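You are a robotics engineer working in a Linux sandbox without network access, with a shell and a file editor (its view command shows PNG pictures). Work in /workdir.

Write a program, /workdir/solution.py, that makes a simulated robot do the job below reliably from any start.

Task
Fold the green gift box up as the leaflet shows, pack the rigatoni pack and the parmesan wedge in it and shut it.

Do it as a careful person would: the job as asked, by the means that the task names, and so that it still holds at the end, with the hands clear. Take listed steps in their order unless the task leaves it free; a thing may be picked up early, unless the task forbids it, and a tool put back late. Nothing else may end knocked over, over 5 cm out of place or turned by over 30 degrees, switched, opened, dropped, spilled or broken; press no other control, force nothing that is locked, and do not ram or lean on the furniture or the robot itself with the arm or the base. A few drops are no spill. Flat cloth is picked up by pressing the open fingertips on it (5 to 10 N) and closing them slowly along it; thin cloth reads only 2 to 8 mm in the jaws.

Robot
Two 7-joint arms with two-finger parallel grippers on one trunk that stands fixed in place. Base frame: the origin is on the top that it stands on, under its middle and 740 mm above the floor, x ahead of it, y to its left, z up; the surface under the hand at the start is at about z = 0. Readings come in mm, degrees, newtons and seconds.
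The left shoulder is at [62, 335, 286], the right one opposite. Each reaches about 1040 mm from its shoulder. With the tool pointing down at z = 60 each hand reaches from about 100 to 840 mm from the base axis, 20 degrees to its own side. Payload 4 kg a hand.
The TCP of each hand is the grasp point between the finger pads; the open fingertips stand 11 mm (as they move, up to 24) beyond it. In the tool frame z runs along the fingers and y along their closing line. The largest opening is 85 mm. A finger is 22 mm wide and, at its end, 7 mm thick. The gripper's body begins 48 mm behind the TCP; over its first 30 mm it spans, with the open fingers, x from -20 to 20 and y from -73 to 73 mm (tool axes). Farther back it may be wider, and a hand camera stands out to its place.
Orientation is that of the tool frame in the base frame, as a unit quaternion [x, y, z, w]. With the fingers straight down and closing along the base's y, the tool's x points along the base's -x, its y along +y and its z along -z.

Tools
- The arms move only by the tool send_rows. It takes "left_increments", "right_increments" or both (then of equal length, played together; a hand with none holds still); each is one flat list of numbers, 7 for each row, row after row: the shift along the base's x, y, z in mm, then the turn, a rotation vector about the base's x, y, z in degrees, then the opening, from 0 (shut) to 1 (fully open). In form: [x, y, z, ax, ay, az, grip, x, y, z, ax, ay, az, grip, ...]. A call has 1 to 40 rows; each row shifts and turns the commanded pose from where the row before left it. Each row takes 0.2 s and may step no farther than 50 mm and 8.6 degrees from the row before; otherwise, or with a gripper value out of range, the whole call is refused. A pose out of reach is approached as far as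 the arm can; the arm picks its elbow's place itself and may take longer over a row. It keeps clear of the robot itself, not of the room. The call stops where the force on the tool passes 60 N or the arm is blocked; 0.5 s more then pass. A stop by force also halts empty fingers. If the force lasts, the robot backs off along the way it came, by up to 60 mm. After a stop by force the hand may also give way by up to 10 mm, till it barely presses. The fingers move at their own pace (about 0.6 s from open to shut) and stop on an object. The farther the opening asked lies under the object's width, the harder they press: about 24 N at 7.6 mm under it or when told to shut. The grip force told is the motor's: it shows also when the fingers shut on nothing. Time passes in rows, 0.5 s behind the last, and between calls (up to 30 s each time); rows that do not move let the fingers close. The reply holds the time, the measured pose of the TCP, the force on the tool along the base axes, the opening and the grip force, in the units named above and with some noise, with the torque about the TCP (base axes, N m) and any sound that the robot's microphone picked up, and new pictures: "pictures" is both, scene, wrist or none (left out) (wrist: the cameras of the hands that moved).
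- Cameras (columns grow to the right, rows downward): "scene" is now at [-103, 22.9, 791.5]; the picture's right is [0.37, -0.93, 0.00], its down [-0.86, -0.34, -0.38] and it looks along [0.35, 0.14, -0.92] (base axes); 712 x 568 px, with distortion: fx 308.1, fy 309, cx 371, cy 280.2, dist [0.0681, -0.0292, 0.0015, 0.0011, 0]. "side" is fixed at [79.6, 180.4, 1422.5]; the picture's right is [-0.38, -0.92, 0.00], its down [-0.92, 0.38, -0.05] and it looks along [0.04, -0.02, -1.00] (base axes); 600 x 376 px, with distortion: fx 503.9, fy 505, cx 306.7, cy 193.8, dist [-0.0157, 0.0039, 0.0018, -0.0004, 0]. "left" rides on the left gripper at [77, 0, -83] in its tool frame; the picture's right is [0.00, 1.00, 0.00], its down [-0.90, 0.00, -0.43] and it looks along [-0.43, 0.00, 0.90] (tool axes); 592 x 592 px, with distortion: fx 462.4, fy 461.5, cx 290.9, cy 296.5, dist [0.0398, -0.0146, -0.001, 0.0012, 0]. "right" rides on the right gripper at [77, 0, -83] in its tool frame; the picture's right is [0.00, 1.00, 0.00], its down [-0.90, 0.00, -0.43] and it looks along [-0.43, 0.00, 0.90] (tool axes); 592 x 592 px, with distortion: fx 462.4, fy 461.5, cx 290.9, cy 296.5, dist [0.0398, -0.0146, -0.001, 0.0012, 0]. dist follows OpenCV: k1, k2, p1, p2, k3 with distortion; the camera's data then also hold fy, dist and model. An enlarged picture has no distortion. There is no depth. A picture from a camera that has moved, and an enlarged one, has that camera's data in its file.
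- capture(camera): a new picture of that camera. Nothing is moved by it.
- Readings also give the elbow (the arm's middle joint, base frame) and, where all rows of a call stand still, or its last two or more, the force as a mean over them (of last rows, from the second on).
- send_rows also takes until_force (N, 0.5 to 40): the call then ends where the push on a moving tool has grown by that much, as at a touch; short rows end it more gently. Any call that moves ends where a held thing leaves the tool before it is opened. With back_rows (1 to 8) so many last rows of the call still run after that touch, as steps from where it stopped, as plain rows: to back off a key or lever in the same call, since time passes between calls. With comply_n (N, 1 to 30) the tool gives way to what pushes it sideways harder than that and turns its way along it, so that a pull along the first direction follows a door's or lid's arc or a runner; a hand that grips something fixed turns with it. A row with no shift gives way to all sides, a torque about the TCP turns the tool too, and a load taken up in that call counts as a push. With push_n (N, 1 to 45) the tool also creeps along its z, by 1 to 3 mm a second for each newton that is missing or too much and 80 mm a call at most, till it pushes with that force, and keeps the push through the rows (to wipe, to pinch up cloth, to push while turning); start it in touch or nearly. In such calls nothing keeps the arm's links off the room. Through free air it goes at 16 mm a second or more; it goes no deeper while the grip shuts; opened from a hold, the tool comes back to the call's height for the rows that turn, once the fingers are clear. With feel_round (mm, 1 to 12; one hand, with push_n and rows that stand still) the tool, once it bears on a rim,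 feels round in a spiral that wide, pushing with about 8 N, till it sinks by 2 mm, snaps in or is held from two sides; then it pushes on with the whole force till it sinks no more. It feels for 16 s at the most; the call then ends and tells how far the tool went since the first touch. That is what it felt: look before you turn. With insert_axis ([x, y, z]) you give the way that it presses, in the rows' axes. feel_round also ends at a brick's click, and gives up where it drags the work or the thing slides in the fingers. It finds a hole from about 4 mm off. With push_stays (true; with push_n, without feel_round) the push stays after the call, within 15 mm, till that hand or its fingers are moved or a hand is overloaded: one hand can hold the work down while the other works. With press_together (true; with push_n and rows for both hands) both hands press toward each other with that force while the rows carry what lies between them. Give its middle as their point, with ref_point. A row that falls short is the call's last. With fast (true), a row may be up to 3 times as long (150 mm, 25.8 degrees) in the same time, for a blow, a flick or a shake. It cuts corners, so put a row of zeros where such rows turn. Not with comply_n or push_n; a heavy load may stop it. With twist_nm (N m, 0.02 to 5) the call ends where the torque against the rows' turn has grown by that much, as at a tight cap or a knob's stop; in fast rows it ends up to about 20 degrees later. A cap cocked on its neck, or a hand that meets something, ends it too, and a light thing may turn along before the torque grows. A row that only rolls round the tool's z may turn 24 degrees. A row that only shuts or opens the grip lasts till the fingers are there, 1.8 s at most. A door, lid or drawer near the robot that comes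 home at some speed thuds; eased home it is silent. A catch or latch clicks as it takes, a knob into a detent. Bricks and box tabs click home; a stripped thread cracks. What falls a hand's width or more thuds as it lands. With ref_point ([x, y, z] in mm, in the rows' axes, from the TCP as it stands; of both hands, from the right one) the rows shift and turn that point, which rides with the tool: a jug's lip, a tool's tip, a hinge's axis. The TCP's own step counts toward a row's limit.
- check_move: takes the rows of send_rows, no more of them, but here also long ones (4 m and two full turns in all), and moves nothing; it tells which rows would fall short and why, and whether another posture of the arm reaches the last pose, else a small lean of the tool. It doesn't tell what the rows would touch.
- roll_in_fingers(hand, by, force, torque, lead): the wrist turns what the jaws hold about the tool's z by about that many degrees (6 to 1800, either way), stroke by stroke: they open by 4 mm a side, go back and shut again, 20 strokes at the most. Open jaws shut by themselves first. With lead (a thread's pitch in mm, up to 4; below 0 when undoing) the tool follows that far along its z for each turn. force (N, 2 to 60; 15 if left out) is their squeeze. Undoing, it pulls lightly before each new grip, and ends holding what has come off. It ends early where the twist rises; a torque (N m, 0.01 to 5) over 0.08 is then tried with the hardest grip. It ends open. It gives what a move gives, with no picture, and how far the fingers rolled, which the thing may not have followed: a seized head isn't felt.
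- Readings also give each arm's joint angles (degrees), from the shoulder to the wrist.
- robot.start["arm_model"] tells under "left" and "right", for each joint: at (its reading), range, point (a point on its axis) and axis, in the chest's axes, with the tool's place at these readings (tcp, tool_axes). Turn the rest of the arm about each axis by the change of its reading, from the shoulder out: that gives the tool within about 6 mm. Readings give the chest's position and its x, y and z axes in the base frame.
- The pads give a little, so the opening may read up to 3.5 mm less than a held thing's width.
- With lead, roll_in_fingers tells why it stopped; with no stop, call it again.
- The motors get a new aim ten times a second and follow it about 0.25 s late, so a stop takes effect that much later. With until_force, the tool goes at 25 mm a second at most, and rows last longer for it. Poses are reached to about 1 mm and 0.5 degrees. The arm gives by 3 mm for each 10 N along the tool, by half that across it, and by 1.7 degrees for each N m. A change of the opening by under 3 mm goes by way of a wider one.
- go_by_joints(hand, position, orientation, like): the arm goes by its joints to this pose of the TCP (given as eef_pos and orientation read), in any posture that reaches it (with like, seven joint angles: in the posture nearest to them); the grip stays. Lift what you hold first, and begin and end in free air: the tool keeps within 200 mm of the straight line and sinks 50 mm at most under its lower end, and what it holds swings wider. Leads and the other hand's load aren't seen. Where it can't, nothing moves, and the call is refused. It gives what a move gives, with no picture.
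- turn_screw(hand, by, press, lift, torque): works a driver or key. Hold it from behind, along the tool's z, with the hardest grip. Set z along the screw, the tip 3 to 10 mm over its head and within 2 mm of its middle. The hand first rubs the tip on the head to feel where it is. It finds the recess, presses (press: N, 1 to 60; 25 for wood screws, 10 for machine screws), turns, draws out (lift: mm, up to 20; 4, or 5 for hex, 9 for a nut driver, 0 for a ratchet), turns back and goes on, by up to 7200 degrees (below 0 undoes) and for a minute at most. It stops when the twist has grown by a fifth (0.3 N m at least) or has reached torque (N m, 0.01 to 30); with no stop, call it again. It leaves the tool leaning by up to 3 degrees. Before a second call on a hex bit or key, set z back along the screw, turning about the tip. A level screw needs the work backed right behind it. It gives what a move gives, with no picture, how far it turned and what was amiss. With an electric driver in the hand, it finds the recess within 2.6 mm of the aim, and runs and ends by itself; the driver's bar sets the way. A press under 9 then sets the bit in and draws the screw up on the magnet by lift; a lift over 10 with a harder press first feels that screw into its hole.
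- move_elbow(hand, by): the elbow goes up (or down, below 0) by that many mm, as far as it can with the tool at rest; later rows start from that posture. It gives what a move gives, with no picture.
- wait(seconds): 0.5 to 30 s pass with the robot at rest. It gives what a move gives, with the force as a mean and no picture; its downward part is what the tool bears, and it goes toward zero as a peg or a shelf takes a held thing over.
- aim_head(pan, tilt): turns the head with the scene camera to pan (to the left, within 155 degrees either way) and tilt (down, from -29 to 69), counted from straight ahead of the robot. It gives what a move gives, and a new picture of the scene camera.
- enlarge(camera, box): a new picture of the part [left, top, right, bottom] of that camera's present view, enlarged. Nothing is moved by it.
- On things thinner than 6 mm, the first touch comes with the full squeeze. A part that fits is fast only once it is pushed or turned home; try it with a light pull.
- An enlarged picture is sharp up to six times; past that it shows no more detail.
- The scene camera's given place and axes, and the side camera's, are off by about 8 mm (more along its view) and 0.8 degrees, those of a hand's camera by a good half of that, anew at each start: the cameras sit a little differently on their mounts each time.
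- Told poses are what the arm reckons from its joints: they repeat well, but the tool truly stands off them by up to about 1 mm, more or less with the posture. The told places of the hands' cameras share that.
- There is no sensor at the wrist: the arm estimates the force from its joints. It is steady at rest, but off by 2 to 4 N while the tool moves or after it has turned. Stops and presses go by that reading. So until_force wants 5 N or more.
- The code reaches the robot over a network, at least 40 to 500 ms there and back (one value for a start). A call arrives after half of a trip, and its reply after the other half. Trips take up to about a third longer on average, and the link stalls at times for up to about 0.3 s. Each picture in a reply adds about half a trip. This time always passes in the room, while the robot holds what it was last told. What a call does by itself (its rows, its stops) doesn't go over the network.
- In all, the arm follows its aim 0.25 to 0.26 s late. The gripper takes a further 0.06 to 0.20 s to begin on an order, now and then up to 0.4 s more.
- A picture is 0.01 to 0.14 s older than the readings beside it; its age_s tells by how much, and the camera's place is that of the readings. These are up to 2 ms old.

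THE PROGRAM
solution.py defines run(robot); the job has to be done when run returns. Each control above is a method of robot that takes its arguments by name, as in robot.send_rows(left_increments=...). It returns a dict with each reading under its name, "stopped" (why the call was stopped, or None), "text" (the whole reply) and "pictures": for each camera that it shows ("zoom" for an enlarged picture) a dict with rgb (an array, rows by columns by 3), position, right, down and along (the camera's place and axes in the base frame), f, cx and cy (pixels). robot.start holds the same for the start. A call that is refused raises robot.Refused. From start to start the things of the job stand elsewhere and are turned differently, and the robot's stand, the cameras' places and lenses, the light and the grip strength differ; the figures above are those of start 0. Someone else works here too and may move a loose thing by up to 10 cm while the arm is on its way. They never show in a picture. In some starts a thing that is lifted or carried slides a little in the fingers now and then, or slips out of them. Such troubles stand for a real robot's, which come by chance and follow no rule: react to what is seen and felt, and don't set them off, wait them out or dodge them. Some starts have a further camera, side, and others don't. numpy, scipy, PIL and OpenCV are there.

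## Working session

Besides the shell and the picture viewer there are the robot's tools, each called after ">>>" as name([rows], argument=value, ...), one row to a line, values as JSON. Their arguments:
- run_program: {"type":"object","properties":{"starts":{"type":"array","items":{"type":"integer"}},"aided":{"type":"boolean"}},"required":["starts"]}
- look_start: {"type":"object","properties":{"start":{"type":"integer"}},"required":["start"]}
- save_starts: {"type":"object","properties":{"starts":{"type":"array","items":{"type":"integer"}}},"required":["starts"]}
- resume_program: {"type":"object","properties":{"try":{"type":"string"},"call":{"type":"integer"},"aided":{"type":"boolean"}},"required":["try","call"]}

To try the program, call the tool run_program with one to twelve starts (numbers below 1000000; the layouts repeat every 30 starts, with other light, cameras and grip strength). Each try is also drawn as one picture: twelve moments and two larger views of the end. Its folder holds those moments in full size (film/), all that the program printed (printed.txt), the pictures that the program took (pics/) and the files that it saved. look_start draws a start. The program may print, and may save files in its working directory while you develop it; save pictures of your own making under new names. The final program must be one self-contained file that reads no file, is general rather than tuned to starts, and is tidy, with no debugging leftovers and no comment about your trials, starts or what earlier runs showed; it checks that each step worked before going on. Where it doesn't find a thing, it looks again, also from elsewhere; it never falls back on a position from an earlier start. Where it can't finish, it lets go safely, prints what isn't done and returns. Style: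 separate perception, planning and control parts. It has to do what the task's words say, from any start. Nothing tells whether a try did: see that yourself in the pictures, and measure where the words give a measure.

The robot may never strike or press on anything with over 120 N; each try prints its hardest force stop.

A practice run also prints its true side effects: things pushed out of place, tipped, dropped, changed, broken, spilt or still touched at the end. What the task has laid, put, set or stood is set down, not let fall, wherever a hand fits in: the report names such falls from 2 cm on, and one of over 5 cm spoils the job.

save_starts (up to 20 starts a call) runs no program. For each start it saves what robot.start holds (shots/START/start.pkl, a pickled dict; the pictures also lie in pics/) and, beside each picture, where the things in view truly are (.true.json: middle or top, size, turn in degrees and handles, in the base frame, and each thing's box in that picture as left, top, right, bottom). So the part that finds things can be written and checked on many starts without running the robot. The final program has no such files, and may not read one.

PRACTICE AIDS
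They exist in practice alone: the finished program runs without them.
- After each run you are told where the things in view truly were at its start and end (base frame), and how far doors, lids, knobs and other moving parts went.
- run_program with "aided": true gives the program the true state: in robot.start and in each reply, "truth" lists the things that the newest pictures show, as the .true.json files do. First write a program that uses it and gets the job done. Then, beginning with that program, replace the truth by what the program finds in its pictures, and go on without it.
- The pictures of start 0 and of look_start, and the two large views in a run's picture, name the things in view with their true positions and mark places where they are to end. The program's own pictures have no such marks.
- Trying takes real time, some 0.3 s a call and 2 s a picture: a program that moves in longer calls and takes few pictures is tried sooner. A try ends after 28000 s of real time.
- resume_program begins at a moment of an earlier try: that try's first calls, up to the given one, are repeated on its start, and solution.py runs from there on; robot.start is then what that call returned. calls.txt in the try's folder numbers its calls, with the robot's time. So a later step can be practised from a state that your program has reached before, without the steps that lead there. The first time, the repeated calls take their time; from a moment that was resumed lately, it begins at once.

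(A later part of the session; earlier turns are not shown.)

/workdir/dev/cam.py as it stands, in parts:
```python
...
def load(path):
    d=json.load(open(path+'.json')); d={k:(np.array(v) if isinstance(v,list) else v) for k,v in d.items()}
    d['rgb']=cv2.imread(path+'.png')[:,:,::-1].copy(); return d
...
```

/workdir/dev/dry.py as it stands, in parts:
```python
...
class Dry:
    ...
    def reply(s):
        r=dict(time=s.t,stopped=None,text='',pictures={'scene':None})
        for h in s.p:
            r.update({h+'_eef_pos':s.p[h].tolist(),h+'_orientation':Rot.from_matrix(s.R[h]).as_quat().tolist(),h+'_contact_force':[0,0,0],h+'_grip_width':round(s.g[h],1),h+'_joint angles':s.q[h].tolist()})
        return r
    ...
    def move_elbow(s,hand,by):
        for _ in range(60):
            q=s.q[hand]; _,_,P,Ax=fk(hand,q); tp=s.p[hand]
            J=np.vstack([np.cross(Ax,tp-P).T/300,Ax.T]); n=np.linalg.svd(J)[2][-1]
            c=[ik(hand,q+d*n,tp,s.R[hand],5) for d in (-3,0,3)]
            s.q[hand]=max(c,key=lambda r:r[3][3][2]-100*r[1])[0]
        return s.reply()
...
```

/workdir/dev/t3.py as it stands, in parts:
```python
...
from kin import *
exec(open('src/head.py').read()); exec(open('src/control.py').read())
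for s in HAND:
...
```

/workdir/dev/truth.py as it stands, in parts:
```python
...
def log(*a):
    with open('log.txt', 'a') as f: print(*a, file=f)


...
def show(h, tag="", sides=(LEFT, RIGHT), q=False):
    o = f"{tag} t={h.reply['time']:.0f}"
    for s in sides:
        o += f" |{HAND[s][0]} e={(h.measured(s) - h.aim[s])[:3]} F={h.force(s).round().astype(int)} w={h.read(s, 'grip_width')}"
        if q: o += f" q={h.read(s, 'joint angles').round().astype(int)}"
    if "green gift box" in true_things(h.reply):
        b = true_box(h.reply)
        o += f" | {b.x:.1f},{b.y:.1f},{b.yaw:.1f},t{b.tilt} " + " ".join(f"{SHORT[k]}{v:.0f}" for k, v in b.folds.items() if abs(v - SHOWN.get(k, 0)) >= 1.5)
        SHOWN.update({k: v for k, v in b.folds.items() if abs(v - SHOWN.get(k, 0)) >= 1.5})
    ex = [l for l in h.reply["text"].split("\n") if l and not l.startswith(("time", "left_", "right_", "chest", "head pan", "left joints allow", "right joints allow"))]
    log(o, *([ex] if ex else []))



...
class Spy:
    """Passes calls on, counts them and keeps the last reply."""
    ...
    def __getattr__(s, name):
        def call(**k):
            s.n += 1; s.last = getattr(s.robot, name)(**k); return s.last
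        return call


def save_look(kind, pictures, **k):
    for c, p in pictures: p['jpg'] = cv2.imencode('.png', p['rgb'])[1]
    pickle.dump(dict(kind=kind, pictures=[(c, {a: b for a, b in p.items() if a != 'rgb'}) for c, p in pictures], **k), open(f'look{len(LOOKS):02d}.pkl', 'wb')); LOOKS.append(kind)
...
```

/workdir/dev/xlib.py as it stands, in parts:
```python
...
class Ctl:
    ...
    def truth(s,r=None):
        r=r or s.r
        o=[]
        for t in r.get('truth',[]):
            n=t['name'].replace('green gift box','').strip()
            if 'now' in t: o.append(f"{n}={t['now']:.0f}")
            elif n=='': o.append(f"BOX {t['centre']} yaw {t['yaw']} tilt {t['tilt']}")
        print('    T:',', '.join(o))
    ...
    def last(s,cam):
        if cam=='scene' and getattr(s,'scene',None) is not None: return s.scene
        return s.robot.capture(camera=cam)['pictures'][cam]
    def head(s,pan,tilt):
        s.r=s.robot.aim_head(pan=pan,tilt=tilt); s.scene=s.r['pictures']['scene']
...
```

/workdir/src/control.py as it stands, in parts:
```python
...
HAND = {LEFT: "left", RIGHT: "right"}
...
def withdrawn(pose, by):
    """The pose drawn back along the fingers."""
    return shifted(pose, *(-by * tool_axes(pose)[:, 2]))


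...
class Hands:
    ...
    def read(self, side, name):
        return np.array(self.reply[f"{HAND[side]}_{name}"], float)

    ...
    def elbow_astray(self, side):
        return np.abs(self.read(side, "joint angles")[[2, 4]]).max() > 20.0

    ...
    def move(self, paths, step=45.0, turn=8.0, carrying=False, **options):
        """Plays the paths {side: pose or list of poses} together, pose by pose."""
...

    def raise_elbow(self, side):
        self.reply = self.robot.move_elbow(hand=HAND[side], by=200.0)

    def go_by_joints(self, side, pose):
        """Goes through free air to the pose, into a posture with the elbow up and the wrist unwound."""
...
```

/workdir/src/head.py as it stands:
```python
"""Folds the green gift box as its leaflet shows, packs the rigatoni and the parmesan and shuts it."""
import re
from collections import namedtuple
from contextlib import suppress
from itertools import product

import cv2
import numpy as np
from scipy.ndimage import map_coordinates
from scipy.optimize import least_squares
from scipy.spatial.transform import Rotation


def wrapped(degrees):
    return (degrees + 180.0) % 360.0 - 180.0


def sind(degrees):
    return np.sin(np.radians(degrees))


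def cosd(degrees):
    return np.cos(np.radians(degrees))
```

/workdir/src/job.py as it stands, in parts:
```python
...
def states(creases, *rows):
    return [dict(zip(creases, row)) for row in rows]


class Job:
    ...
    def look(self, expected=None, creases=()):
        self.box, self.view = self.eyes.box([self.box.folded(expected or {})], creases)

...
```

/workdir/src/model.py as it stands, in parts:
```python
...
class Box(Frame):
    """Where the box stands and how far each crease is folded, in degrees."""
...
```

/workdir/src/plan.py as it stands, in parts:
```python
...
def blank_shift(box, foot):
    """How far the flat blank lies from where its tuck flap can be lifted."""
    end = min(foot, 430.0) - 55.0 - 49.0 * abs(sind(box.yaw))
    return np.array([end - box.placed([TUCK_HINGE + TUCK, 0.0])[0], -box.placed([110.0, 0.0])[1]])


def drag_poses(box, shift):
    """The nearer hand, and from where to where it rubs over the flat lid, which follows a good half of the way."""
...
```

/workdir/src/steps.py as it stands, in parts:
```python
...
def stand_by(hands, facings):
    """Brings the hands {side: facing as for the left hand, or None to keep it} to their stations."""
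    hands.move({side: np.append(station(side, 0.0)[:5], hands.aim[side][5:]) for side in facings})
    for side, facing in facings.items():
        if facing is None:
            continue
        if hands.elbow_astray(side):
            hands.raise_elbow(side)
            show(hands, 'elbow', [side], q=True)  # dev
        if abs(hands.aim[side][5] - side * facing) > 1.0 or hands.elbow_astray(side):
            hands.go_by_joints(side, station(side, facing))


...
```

```bash
cd /workdir
python3 - <<'E'
def sub(path, old, new):
    s=open(path).read(); assert s.count(old)==1,(path,s.count(old),old[:60]); open(path,'w').write(s.replace(old,new))
sub('src/steps.py','''        if facing is None:
            continue
        if hands.elbow_astray(side):
            hands.raise_elbow(side)
            show(hands, 'elbow', [side], q=True)  # dev
        if abs(hands.aim[side][5] - side * facing) > 1.0 or hands.elbow_astray(side):
''','''        if facing is not None and (abs(hands.aim[side][5] - side * facing) > 1.0 or hands.elbow_astray(side)):
''')
sub('src/control.py','''    def raise_elbow(self, side):
        self.reply = self.robot.move_elbow(hand=HAND[side], by=200.0)

''','')
sub('dev/truth.py','''            s.n += 1; s.last = getattr(s.robot, name)(**k); return s.last
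''','''            s.n += 1; s.last = getattr(s.robot, name)(**k)
            ex = [l[:150] for l in s.last["text"].split("\\n") if l and not l.startswith(("time", "left_", "right_", "chest", "head pan", "left joints allow", "right joints allow", "stops so far"))] if name in ('send_rows', 'go_by_joints') else []
            if ex: log('   !', s.n, name, *ex)
            return s.last
''')
sub('dev/truth.py','''    ex = [l for l in h.reply["text"].split("\\n") if l and not l.startswith(("time", "left_", "right_", "chest", "head pan", "left joints allow", "right joints allow"))]
    log(o, *([ex] if ex else []))''','''    log(o)''')
s=open('dev/truth.py').read()
s+='''

def resumed(robot, run, stage):
    """A job with the knowledge that `run` had at the start of `stage`."""
    global Eyes
    Eyes = DevEyes; robot = Spy(robot); job = Job(robot); d = STATES[run, stage]
    job.box = d['box'] and Box(*d['box']); job.foot, job.worker = d['foot'], d['worker']
    job.eyes.errors.update({k: np.array(v) for k, v in d['errors'].items()})
    if stage > 3: job.eyes.reaches = (12.0, 6.0, 3.0, 2.5)
    return job
'''
open('dev/truth.py','w').write(s)
E
cat > dev/mk.sh <<'E'
#!/bin/bash
# usage: dev/mk.sh [run:stage ...] <<E (run code) E
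cd /workdir; python3 - "$@" > /tmp/states.py <<'P'
import sys,pickle
S={}
for a in sys.argv[1:]:
    r,i=a.split(':'); d=pickle.load(open(f'runs/{r}/state{int(i):02d}.pkl','rb'))
    d['errors']={k:[float(x) for x in v] for k,v in d['errors'].items()}; d['foot']=d['foot'] and float(d['foot'])
    if d['box']: d['box']=(*map(float,d['box'][:3]),{k:float(v) for k,v in d['box'][3].items()})
    S[r,int(i)]=d
print('STATES =',S)
P
cat src/head.py src/control.py src/model.py src/sight.py src/plan.py src/steps.py src/job.py dev/truth.py /tmp/states.py - > solution.py; python3 -c "import ast;ast.parse(open('solution.py').read())"
E
dev/mk.sh 051_start9:3 <<'E'
def run(robot):
    job = resumed(robot, '051_start9', 3); h = job.hands
    job.look()
    shift = blank_shift(job.box, job.foot); shift *= min(1.0, 100.0 / np.linalg.norm(shift))
    side, start, end = drag_poses(job.box, shift); log(side, start, end)
    h.move({side: [withdrawn(start, 120.0), withdrawn(start, 14.0)]}); h.move({side: start}, step=5); show(h, 'down', [side], q=True)
    try:
        for t in np.arange(1, 11) / 20:
            h.move({side: start + (end - start) * t}, step=3); show(h, f'{t}', [side], q=True)
        h.move({side: end}, step=3); show(h, 'end', [side], q=True)
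    except Trouble as e: show(h, 'stop', [side], q=True)
E
grep -n "corner\|hook\|press\|off" runs/047_start4/printed.txt | cut -c1-200 | tail -22
```

```text
1:hook (10, 6) t=760 |l e=[1.1 1.  5.5] F=[-3  4 28] w=74.5 |r e=[-0.   0.8  0.5] F=[ 1  3 -2] w=85.1 | 283.0,-2.8,-2.6,t0 F89 B88 L12 T58 lW100 lO90 lS82 lI98 rEf90 rW95 rO90 rS87 rI92
2:hook (25, 14) t=761 |l e=[1.1 0.9 5.4] F=[-2  3 28] w=74.5 |r e=[ 0.1  0.5 -0. ] F=[ 2  3 -3] w=85.1 | 282.8,-3.0,-2.9,t0 L26 T51
3:hook (40, 22) t=762 |l e=[1.1 0.9 5.5] F=[-2  4 28] w=74.5 |r e=[0.7 0.5 0.1] F=[ 3  2 -1] w=85.1 | 282.8,-3.0,-2.9,t0 B90 L39
4:corner (43, 52, 18, 42, 8) t=764 |r e=[1.2 0.7 0.3] F=[ 1  3 -2] w=58.9 | 282.9,-3.0,-2.9,t0 
5:corner (45, 72, 22, 40) t=766 |r e=[0.  0.4 0.5] F=[ 0  3 -2] w=53.2 | 282.9,-3.0,-2.9,t0 L43 T74
6:corner (48, 92, 30, 38) t=767 |r e=[-0.3  0.6  0.2] F=[-2  3  0] w=47.9 | 283.0,-3.1,-2.6,t0 L46 T93
7:corner (52, 110, 40, 36) t=768 |r e=[-0.7  0.7  1.1] F=[-4  2  0] w=45.6 | 283.2,-3.1,-2.7,t0 L50 T110
8:corner (60, 110, 42, 34) t=769 |r e=[0.3 0.6 1.7] F=[-3  0  4] w=46.0 | 283.4,-3.1,-2.9,t0 L56 T112
9:corner (69, 108, 44, 31) t=771 |r e=[-0.2  0.8  1.2] F=[-4  2  2] w=47.9 | 283.4,-3.3,-2.9,t0 L66 T109
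10:press 70 t=773 |r e=[ 0.8 -0.1  1.5] F=[ 2  2 -3] w=61.2 | 283.4,-3.3,-2.9,t0 T105
11:press 70 t=775 |r e=[0.4 0.4 0.6] F=[-1  2 -3] w=44.8 | 283.4,-3.5,-2.9,t0 L69
12:press 82 t=776 |r e=[0.  1.1 0. ] F=[0 3 0] w=30.8 | 283.4,-3.5,-2.9,t0 L81 T98
13:press 88 t=777 |r e=[0.7 0.9 0.4] F=[ 1  2 -2] w=26.2 | 283.4,-3.5,-2.9,t0 L88 T92
14:press 90 t=778 |r e=[0.5 0.9 1. ] F=[-1  1  2] w=26.2 | 283.4,-3.5,-2.9,t0 L91 T88
15:press 90 t=779 |r e=[2.  1.  4.2] F=[ 1 -1  8] w=27.4 | 283.4,-3.5,-2.9,t0 
16:off t=786 |r e=[ 0.3  0.3 -0.2] F=[-1  3 -5] w=26.2 | 283.4,-3.6,-2.9,t0 
```

>>> resume_program(try="051_start9", call=51, aided=true)

```text
start 9: the program ran to its end; ended at 152 s after 17 calls; force stops 1, the hardest at 60 N; side effects: gift box lid is still touched; picture: runs/052_start9/film.png
truly, at the start (base frame, mm): green gift box middle [107.0, -149.0, 2.0], turned -86.0 degrees; rigatoni pack middle [154.0, 175.0, 10.0], turned -40.0 degrees; green gift box inside top [111.0, -149.0, 3.0], turned -86.0 degrees; parmesan wedge middle [382.0, -307.0, 9.0], turned 172.0 degrees; leaflet middle [508.0, 30.0, 133.0], turned -93.0 degrees; green gift box tuck flap middle [356.0, -133.0, 2.0], turned to -0.0 degrees (shut 90.0, open 0.0); green gift box left lid wing middle [270.0, -38.0, 2.0], turned to 0.0 degrees (shut 90.0, open 0.0); green gift box lid middle [276.0, -138.0, 2.0], turned to -0.0 degrees (shut 90.0, open 0.0); green gift box right lid wing middle [283.0, -238.0, 2.0], turned to 0.0 degrees (shut 90.0, open 0.0)
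truly, at the end (base frame, mm): green gift box middle [87.0, -68.0, 2.0], turned -84.0 degrees; rigatoni pack middle [299.0, 348.0, 10.0], turned 0.0 degrees; green gift box inside top [91.0, -68.0, 3.0], turned -84.0 degrees; parmesan wedge middle [337.0, -354.0, 9.0], turned 20.0 degrees; green gift box lid middle [256.0, -51.0, 2.0], turned to 0.0 degrees (shut 90.0, open 0.0); green gift box tuck flap middle [336.0, -43.0, 2.0], turned to 0.6 degrees (shut 90.0, open 0.0); green gift box back wall middle [173.0, -60.0, 2.0], turned to -0.0 degrees (shut 90.0, open 0.0); green gift box left lid wing middle [246.0, 48.0, 2.0], turned to 0.6 degrees (shut 90.0, open 0.0); green gift box right lid wing middle [266.0, -151.0, 2.0], turned to 1.4 degrees (shut 90.0, open 0.0); green gift box left back ear middle [160.0, 48.0, 2.0], turned to 0.3 degrees (shut 90.0, open 0.0); green gift box right back ear middle [182.0, -168.0, 2.0], turned to 0.2 degrees (shut 90.0, open 0.0); green gift box left outer wall middle [75.0, 51.0, 2.0], turned to 0.0 degrees (shut 90.0, open 0.0); green gift box right outer wall middle [100.0, -188.0, 2.0], turned to -0.0 degrees (shut 90.0, open 0.0); green gift box left wall top middle [72.0, 86.0, 2.0], turned to -0.0 degrees (shut 90.0, open 0.0); green gift box right wall top middle [103.0, -223.0, 2.0], turned to 0.1 degrees (shut 90.0, open 0.0); green gift box left inner wall middle [68.0, 120.0, 1.0], turned to -0.0 degrees (shut 90.0, open 0.0)
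truly, parts that move: green gift box tuck flap turns from 90 (shut) to 0 (open) degrees: -0 at the start, -0 to 0.6 on the way, 0.6 at the end; green gift box left lid wing turns from 90 (shut) to 0 (open) degrees: 0 at the start, 0 to 0.6 on the way, 0.6 at the end; green gift box lid turns from 90 (shut) to 0 (open) degrees: -0 at the start, -0 to -0 on the way, 0 at the end; green gift box right lid wing turns from 90 (shut) to 0 (open) degrees: 0 at the start, 0 to 1.4 on the way, 1.4 at the end; green gift box left inner wall turns from 90 (shut) to 0 (open) degrees: 0 at the start, 0 to 0 on the way, -0 at the end; green gift box left back ear turns from 90 (shut) to 0 (open) degrees: 0 at the start, 0 to 0.3 on the way, 0.3 at the end; green gift box left wall top turns from 90 (shut) to 0 (open) degrees: 0 at the start, 0 to 0 on the way, -0 at the end; green gift box left outer wall turns from 90 (shut) to 0 (open) degrees: -0 at the start, -0 to -0 on the way, 0 at the end
```

```bash
cd /workdir; d=$(ls -d runs/* | tail -1); echo $d; cut -c1-200 $d/log.txt
```

```text
runs/052_start9
  LOOK 0 call 2 true 107.1 -149.2 3.7 err 7.0 13.5 0.1 share 0.82
-1 [ 288.4 -158.6   -3.5    0.     0.    37.9   50. ] [239.5  11.5  -3.5   0.    0.   37.9  50. ]
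down t=128 |r e=[0.4 0.2 6.8] F=[-4 -2 21] w=50.3 q=[ 36  32  -1 137   2  11  -1] | 107.0,-149.2,3.7,t0 
0.05 t=130 |r e=[ 0.7 -4.2  6.3] F=[-1 -9 18] w=51.2 q=[ 39  32   1 136   2  12  -2] | 106.7,-148.2,3.6,t0 
0.1 t=131 |r e=[ 0.6 -1.6  6.3] F=[-2 -7 24] w=52.0 q=[ 41  33   1 135   1  12  -4] | 106.0,-143.0,4.1,t0 
0.15 t=133 |r e=[ 2.3 -4.5  6.1] F=[  2 -11  18] w=49.6 q=[ 43  33   2 135   1  13  -5] | 105.1,-139.0,4.0,t0 
   ! 8 send_rows stopped in row 3 (right hand): the held thing left the tool; the commanded pose is now the measured one
0.2 t=136 |r e=[ 1.7 -4.3  6.2] F=[  0 -10  19] w=51.7 q=[ 44  33   1 134   0  13  -5] | 103.7,-131.9,4.2,t0 
0.25 t=138 |r e=[ 0.8 -2.3  6.3] F=[ 0 -6 20] w=48.8 q=[ 45  33   1 133   0  14  -6] | 102.2,-124.9,4.2,t0 
0.3 t=140 |r e=[ 2.1 -4.9  6. ] F=[  2 -11  21] w=49.1 q=[ 48  33   2 133  -1  14  -8] | 101.3,-120.0,4.3,t0 
   ! 12 send_rows stopped in row 3 (right hand): the held thing left the tool; the commanded pose is now the measured one
0.35 t=144 |r e=[ 1.5 -4.2  6.3] F=[ 1 -9 20] w=51.7 q=[ 49  34   2 132  -1  15  -8] | 99.0,-113.1,4.5,t0 
0.4 t=145 |r e=[ 1.4 -4.3  6.1] F=[  0 -10  20] w=51.2 q=[ 51  34   3 131  -2  16 -10] | 97.0,-106.1,4.5,t0 
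0.45 t=146 |r e=[ 2.  -5.6  6.2] F=[  2 -11  19] w=51.2 q=[ 52  34   3 130  -2  16 -11] | 95.2,-99.7,4.7,t0 
0.5 t=148 |r e=[ 2.4 -6.7  6.3] F=[  2 -11  20] w=51.7 q=[ 54  34   3 129  -2  17 -12] | 93.3,-92.9,4.8,t0 
   ! 17 send_rows stopped in row 16 (right hand): the force on the tool passed its limit at 60 N (the readings are from after the stop); the commanded pose is now the m
stop t=152 |r e=[0. 0. 0.] F=[-2  1  4] w=41.1 q=[ 60  35   4 125  -4  20 -16] | 87.2,-68.5,5.8,t0 
```

```bash
cd /workdir && wc -l src/*.py dev/*.py && ls runs | tail -20
```

```text
   177 src/control.py
    23 src/head.py
   314 src/job.py
   133 src/model.py
   188 src/plan.py
   316 src/sight.py
   382 src/steps.py
    14 dev/cam.py
    49 dev/cloud.py
   105 dev/dry.py
    14 dev/geo.py
    32 dev/kin.py
    13 dev/layouts.py
    16 dev/lib.py
    14 dev/mont.py
    14 dev/overview.py
    15 dev/t1.py
    12 dev/t2.py
     7 dev/t3.py
   140 dev/truth.py
   100 dev/xlib.py
  2078 total
044_start4
045_start4
046_start4
047_start4
048_start0
048_start18
048_start24
048_start7
049_start22
049_start8
050_start14
050_start21
050_start8
051_start14
051_start20
051_start21
051_start27
051_start8
051_start9
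052_start9
```

```bash
cd /workdir && cat src/head.py src/control.py src/model.py
```

```text
"""Folds the green gift box as its leaflet shows, packs the rigatoni and the parmesan and shuts it."""
import re
from collections import namedtuple
from contextlib import suppress
from itertools import product

import cv2
import numpy as np
from scipy.ndimage import map_coordinates
from scipy.optimize import least_squares
from scipy.spatial.transform import Rotation


def wrapped(degrees):
    return (degrees + 180.0) % 360.0 - 180.0


def sind(degrees):
    return np.sin(np.radians(degrees))


def cosd(degrees):
    return np.cos(np.radians(degrees))
# ---------------------------------------------------------------------------------------------
# Control: hand poses, rows, touch
# ---------------------------------------------------------------------------------------------
# A hand pose is the vector [x, y, z, lean_x, lean_y, facing, gap]: the middle between the ends of
# the fingers, the degrees by which the wrist leans toward +x and +y, the heading of the hand's
# camera (counted on without wrapping, so that the wrist never turns through its stop) and the
# opening in mm.
LEFT, RIGHT = 1, -1
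HAND = {LEFT: "left", RIGHT: "right"}
FULL_GAP = 85.0
HALF_PAD = 11.0
WRIST_TO_TIP = 333.0


class Trouble(Exception):
    """A step that did not work out."""


def shoulder(side):
    return np.array([62.0, side * 335.0, 286.0])


def finger_reach(gap):
    """How far the ends of the fingers stand beyond the TCP."""
    return np.sqrt(57.15 ** 2 - (gap / 2 - 5.3) ** 2) - 33.2


def tool_axes(pose):
    lean = Rotation.from_rotvec([-pose[4], pose[3], 0.0], degrees=True)
    return (lean * Rotation.from_euler("z", pose[5], degrees=True)).as_matrix() @ np.diag([1.0, -1.0, -1.0])


def tcp_of(pose):
    return pose[:3] - tool_axes(pose)[:, 2] * finger_reach(pose[6])


def hand_pose(x, y, z, lean_x=0.0, lean_y=0.0, facing=0.0, gap=0.0):
    return np.array([x, y, z, lean_x, lean_y, facing, gap], float)


def shifted(pose, x=0.0, y=0.0, z=0.0):
    return pose + hand_pose(x, y, z)


def at_height(pose, z):
    return shifted(pose, z=z - pose[2])


def with_gap(pose, gap):
    return np.append(pose[:6], gap)


def withdrawn(pose, by):
    """The pose drawn back along the fingers."""
    return shifted(pose, *(-by * tool_axes(pose)[:, 2]))


def opened(pose, gap):
    """The pose with another opening and the wrist where it was."""
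    return withdrawn(with_gap(pose, gap), finger_reach(pose[6]) - finger_reach(gap))


def wrist_of(pose):
    return withdrawn(pose, WRIST_TO_TIP)[:3]


def azimuth(side, pose):
    """The heading from the shoulder to the wrist. The last joint stands at its difference to the facing."""
    x, y = (wrist_of(pose) - shoulder(side))[:2]
    return np.degrees(np.arctan2(y, x))


class Hands:
    """Moves both hands along lists of poses and keeps track of what they were last told."""

    def __init__(self, robot):
        self.robot = robot
        self.reply = robot.start
        self.clicks = 0
        self.aim = {side: self.measured(side, self._facing_by_joints(side)) for side in HAND}

    def _facing_by_joints(self, side):
        x, y = self.read(side, "eef_pos")[:2] - shoulder(side)[:2]
        return np.degrees(np.arctan2(y, x)) - side * self.read(side, "joint angles")[6]

    def read(self, side, name):
        return np.array(self.reply[f"{HAND[side]}_{name}"], float)

    def force(self, side):
        return self.read(side, "contact_force")

    def width(self, side):
        return float(self.read(side, "grip_width"))

    def elbow_astray(self, side):
        return np.abs(self.read(side, "joint angles")[[2, 4]]).max() > 20.0

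    def give(self, side):
        """How far the fingers stand off their aim, which tells what pushes on them."""
        return (self.measured(side) - self.aim[side])[:3]

    def measured(self, side, facing_near=None):
        axes = Rotation.from_quat(self.read(side, "orientation")).as_matrix()
        gap = float(np.clip(self.read(side, "grip_width"), 0.0, FULL_GAP))
        back = -axes[:, 2]
        lean = back[:2] / max(np.hypot(*back[:2]), 1e-9) * np.degrees(np.arccos(np.clip(back[2], -1, 1)))
        camera = Rotation.from_rotvec([lean[1], -lean[0], 0.0], degrees=True).apply(axes[:, 0])
        near = self.aim[side][5] if facing_near is None else facing_near
        facing = near + wrapped(np.degrees(np.arctan2(camera[1], camera[0])) - near)
        return hand_pose(*(self.read(side, "eef_pos") + axes[:, 2] * finger_reach(gap)), *lean, facing, gap)

    def move(self, paths, step=45.0, turn=8.0, carrying=False, **options):
        """Plays the paths {side: pose or list of poses} together, pose by pose."""
        todo = self._subdivided(paths, step, turn)
        while len(next(iter(todo.values()))):
            rows = {f"{HAND[side]}_increments": self._rows([self.aim[side], *line[:40]]) for side, line in todo.items()}
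            self.reply = self.robot.send_rows(**rows, **options)
            lines = self.reply["text"].splitlines()
            self.clicks += sum(line.count("click") for line in lines if line.startswith("heard"))
            self.aim |= {side: line[:40][-1] for side, line in todo.items()}
            stop = self.reply["stopped"]
            if not stop:
                todo = {side: line[40:] for side, line in todo.items()}
                self._check_reach(lines, todo)
                continue
            aims = {side: [aim] for side, aim in self.aim.items()}
            self.aim = {side: with_gap(self.measured(side), aim[6]) for side, aim in self.aim.items()}
            if carrying or "left the tool" not in stop:
                raise Trouble(stop)
            row = int(re.search(r"row (\d+)", stop).group(1))
            todo = self._subdivided(aims | {side: line[row - 1:] for side, line in todo.items()}, step, turn)

    def _check_reach(self, lines, sides):
        for line in lines:
            if "out of reach" in line:
                self.aim |= {side: with_gap(self.measured(side), self.aim[side][6]) for side in sides}
                raise Trouble(line)

    def _subdivided(self, paths, step, turn):
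        """The paths from the present aim on, with one pose for each row."""
        paths = {side: np.atleast_2d(path) for side, path in paths.items()}
        lines = {side: [self.aim[side]] for side in paths}
        for i in range(max(len(path) for path in paths.values())):
            legs = {side: (lines[side][-1], path[min(i, len(path) - 1)]) for side, path in paths.items()}
            count = max(self._rows_needed(a, b, step, turn) for a, b in legs.values())
            for side, (a, b) in legs.items():
                lines[side] += [a + (b - a) * k / count for k in range(1, count + 1)]
        return {side: line[1:] for side, line in lines.items()}

    @staticmethod
    def _rows_needed(a, b, step, turn):
        angle = np.hypot(*(b - a)[3:5]) + abs(b[5] - a[5])
        way = np.linalg.norm((b - a)[:3]) + 0.42 * np.hypot(*(b - a)[3:5]) + 0.2 * abs(b[6] - a[6])
        return max(1, int(np.ceil(way / step - 1e-6)), int(np.ceil(angle / turn - 1e-6)))

    @staticmethod
    def _rows(poses):
        rows = []
        for a, b in zip(poses, poses[1:]):
            turn = Rotation.from_matrix(tool_axes(b) @ tool_axes(a).T).as_rotvec(degrees=True)
            rows += [*(tcp_of(b) - tcp_of(a)), *turn, np.clip(b[6] / FULL_GAP, 0.0, 1.0)]
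        return [round(float(value), 4) for value in rows]

    def wait(self, seconds):
        self.reply = self.robot.wait(seconds=float(seconds))

    def go_by_joints(self, side, pose):
        """Goes through free air to the pose, into a posture with the elbow up and the wrist unwound."""
        pose = with_gap(pose, self.aim[side][6])
        heading = azimuth(side, pose)
        self.reply = self.robot.go_by_joints(
            hand=HAND[side], position=tcp_of(pose).tolist(),
            orientation=Rotation.from_matrix(tool_axes(pose)).as_quat().tolist(),
            like=[-side * heading, 8.0, 0.0, 127.0, 0.0, 45.0, side * (heading - pose[5])])
        self.aim[side] = pose


# ---------------------------------------------------------------------------------------------
# The box: panels, creases and where they stand
# ---------------------------------------------------------------------------------------------
# Box frame: the origin lies under the middle of the floor, u points to the lid, v to the left.
CARD = 3.0
HALF_DEPTH, HALF_WIDTH = 54.2, 88.2
WALL, LID, TUCK = 63.0, 104.6, 57.5
LID_HINGE = HALF_DEPTH + WALL
TUCK_HINGE = LID_HINGE + LID
EAR_HINGE, EAR = 85.0, 49.5
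WING_HINGE, WING = 77.0, 55.0
STRIP = 6.8
INNER_HINGE = HALF_WIDTH + WALL + STRIP
STRIP_MIDDLE = INNER_HINGE - STRIP / 2
INNER = 63.0


def _creases():
    """{panel: (parent, a point on its crease, the way the flat panel points from there)}"""
    creases = {"front": ("floor", (-HALF_DEPTH, 0.0), (-1.0, 0.0)),
               "back": ("floor", (HALF_DEPTH, 0.0), (1.0, 0.0)),
               "lid": ("back", (LID_HINGE, 0.0), (1.0, 0.0)),
               "tuck": ("lid", (TUCK_HINGE, 0.0), (1.0, 0.0))}
    for side, name in HAND.items():
        for panel, parent, v in (("front ear", "front", EAR_HINGE), ("back ear", "back", EAR_HINGE),
                                 ("wing", "lid", WING_HINGE), ("outer", "floor", HALF_WIDTH),
                                 ("strip", f"{name} outer", HALF_WIDTH + WALL),
                                 ("inner", f"{name} strip", INNER_HINGE)):
            creases[f"{name} {panel}"] = (parent, (0.0, side * v), (0.0, float(side)))
    return creases


def _outlines():
    """{panel: corners of the flat panel}"""
    def both_sides(half):
        return half + [(u, -v) for u, v in reversed(half)]

    end = TUCK_HINGE + TUCK
    outlines = {"floor": both_sides([(-HALF_DEPTH, HALF_WIDTH), (HALF_DEPTH, HALF_WIDTH)]),
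                "front": both_sides([(-LID_HINGE, EAR_HINGE), (-HALF_DEPTH, EAR_HINGE)]),
                "back": both_sides([(HALF_DEPTH, EAR_HINGE), (LID_HINGE, EAR_HINGE)]),
                "lid": both_sides([(LID_HINGE, WING_HINGE), (TUCK_HINGE, WING_HINGE)]),
                "tuck": both_sides([(TUCK_HINGE, 73.0)] + [(end - 20 + 20 * sind(a), 53 + 20 * cosd(a))
                                                          for a in (0, 30, 60, 90)])}
    ear = [(58.8, EAR_HINGE), (62.2, 135.0), (100.8, 135.0), (115.0, 109.5), (116.3, EAR_HINGE)]
    halves = {"back ear": ear, "front ear": [(-u, v) for u, v in ear],
              "wing": [(120.5, WING_HINGE), (122.0, 85.0), (126.0, 95.0), (132.5, 104.0), (141.5, 114.0),
                       (152.5, 123.0), (166.5, 132.0), (197.8, 132.0), (217.2, WING_HINGE)],
              "outer": [(-56.5, HALF_WIDTH), (-56.5, HALF_WIDTH + WALL), (56.5, HALF_WIDTH + WALL), (56.5, HALF_WIDTH)],
              "strip": [(-56.5, HALF_WIDTH + WALL), (-52.5, INNER_HINGE), (52.5, INNER_HINGE), (56.5, HALF_WIDTH + WALL)],
              "inner": [(-52.3, INNER_HINGE), (-49.3, INNER_HINGE + INNER), (49.3, INNER_HINGE + INNER),
                        (52.3, INNER_HINGE)]}
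    for side, name in HAND.items():
        outlines.update({f"{name} {panel}": [(u, side * v) for u, v in half] for panel, half in halves.items()})
    return {panel: np.array(corners) for panel, corners in outlines.items()}


CREASES = _creases()
OUTLINES = _outlines()


def children(panel):
    return [name for name, (parent, _, _) in CREASES.items() if parent == panel]


def both(panel, angle):
    return {f"{name} {panel}": angle for name in HAND.values()}


class Frame:
    """A place and a heading on the table."""

    def __init__(self, x, y, yaw):
        self.x, self.y, self.yaw = float(x), float(y), float(yaw)
        self.turn = np.array([[cosd(yaw), -sind(yaw)], [sind(yaw), cosd(yaw)]])

    def placed(self, points):
        return np.asarray(points) @ self.turn.T + [self.x, self.y]

    def local(self, points):
        return (np.asarray(points) - [self.x, self.y]) @ self.turn

    def distance(self, other):
        return np.hypot(self.x - other.x, self.y - other.y)

    def pose(self, u, v, z, lean_u=0.0, lean_v=0.0, facing=0.0, gap=0.0):
        """A hand pose given in this frame."""
        return hand_pose(*self.placed([u, v]), z, *(self.turn @ [lean_u, lean_v]), facing + self.yaw, gap)


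class Box(Frame):
    """Where the box stands and how far each crease is folded, in degrees."""

    def __init__(self, x, y, yaw, folds=None):
        super().__init__(x, y, yaw)
        self.folds = {panel: 0.0 for panel in CREASES} | (folds or {})

    def moved_to(self, x, y, yaw):
        return Box(x, y, yaw, self.folds)

    def folded(self, folds):
        return Box(self.x, self.y, self.yaw, self.folds | folds)

    def frames(self):
        """{panel: 4 x 4 matrix from the flat blank's coordinates to the base frame}"""
        floor = np.eye(4)
        floor[:2, :2], floor[:2, 3] = self.turn, (self.x, self.y)
        frames = {"floor": floor}
        for panel, (parent, point, way) in CREASES.items():
            turn = np.eye(4)
            turn[:3, :3] = cv2.Rodrigues(np.array([way[1], -way[0], 0.0]) * np.radians(self.folds[panel]))[0]
            pivot = np.array([*point, CARD / 2])
            turn[:3, 3] = pivot - turn[:3, :3] @ pivot
            frames[panel] = frames[parent] @ turn
        return frames

    def spot(self, panel, u, v, z=CARD / 2):
        """Where a point of the flat blank is now, in the box frame."""
        return (self.moved_to(0.0, 0.0, 0.0).frames()[panel] @ [u, v, z, 1.0])[:3]


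# What goes into the box, in the order of packing: its outline round its centre of area, whether it is
# pale, the height of the finger ends when they grip it, the least and the most that the grip then
# reads, and the height and opening at which the fingers let go of it between the walls.
Food = namedtuple("Food", "name outline pale grip_height widths packed_height packed_gap")
FOODS = (Food("rigatoni pack", ((-54, -26), (54, -26), (54, 26), (-54, 26)), False, 7.0, (44.0, 58.0), 23.0, 60.0),
         Food("parmesan wedge", ((-39, -24), (59, -5), (59, 5), (-39, 24)), True, 4.0, (22.0, 48.0), 27.0, 54.0))
FOOD_MIDDLE = 10.0

# The leaflet stands behind the work and leans back; its lowest pictures seem to lie so far behind its foot.
LEAFLET_LEAN, LEAFLET_MARGIN = 27.0, 22.0
```

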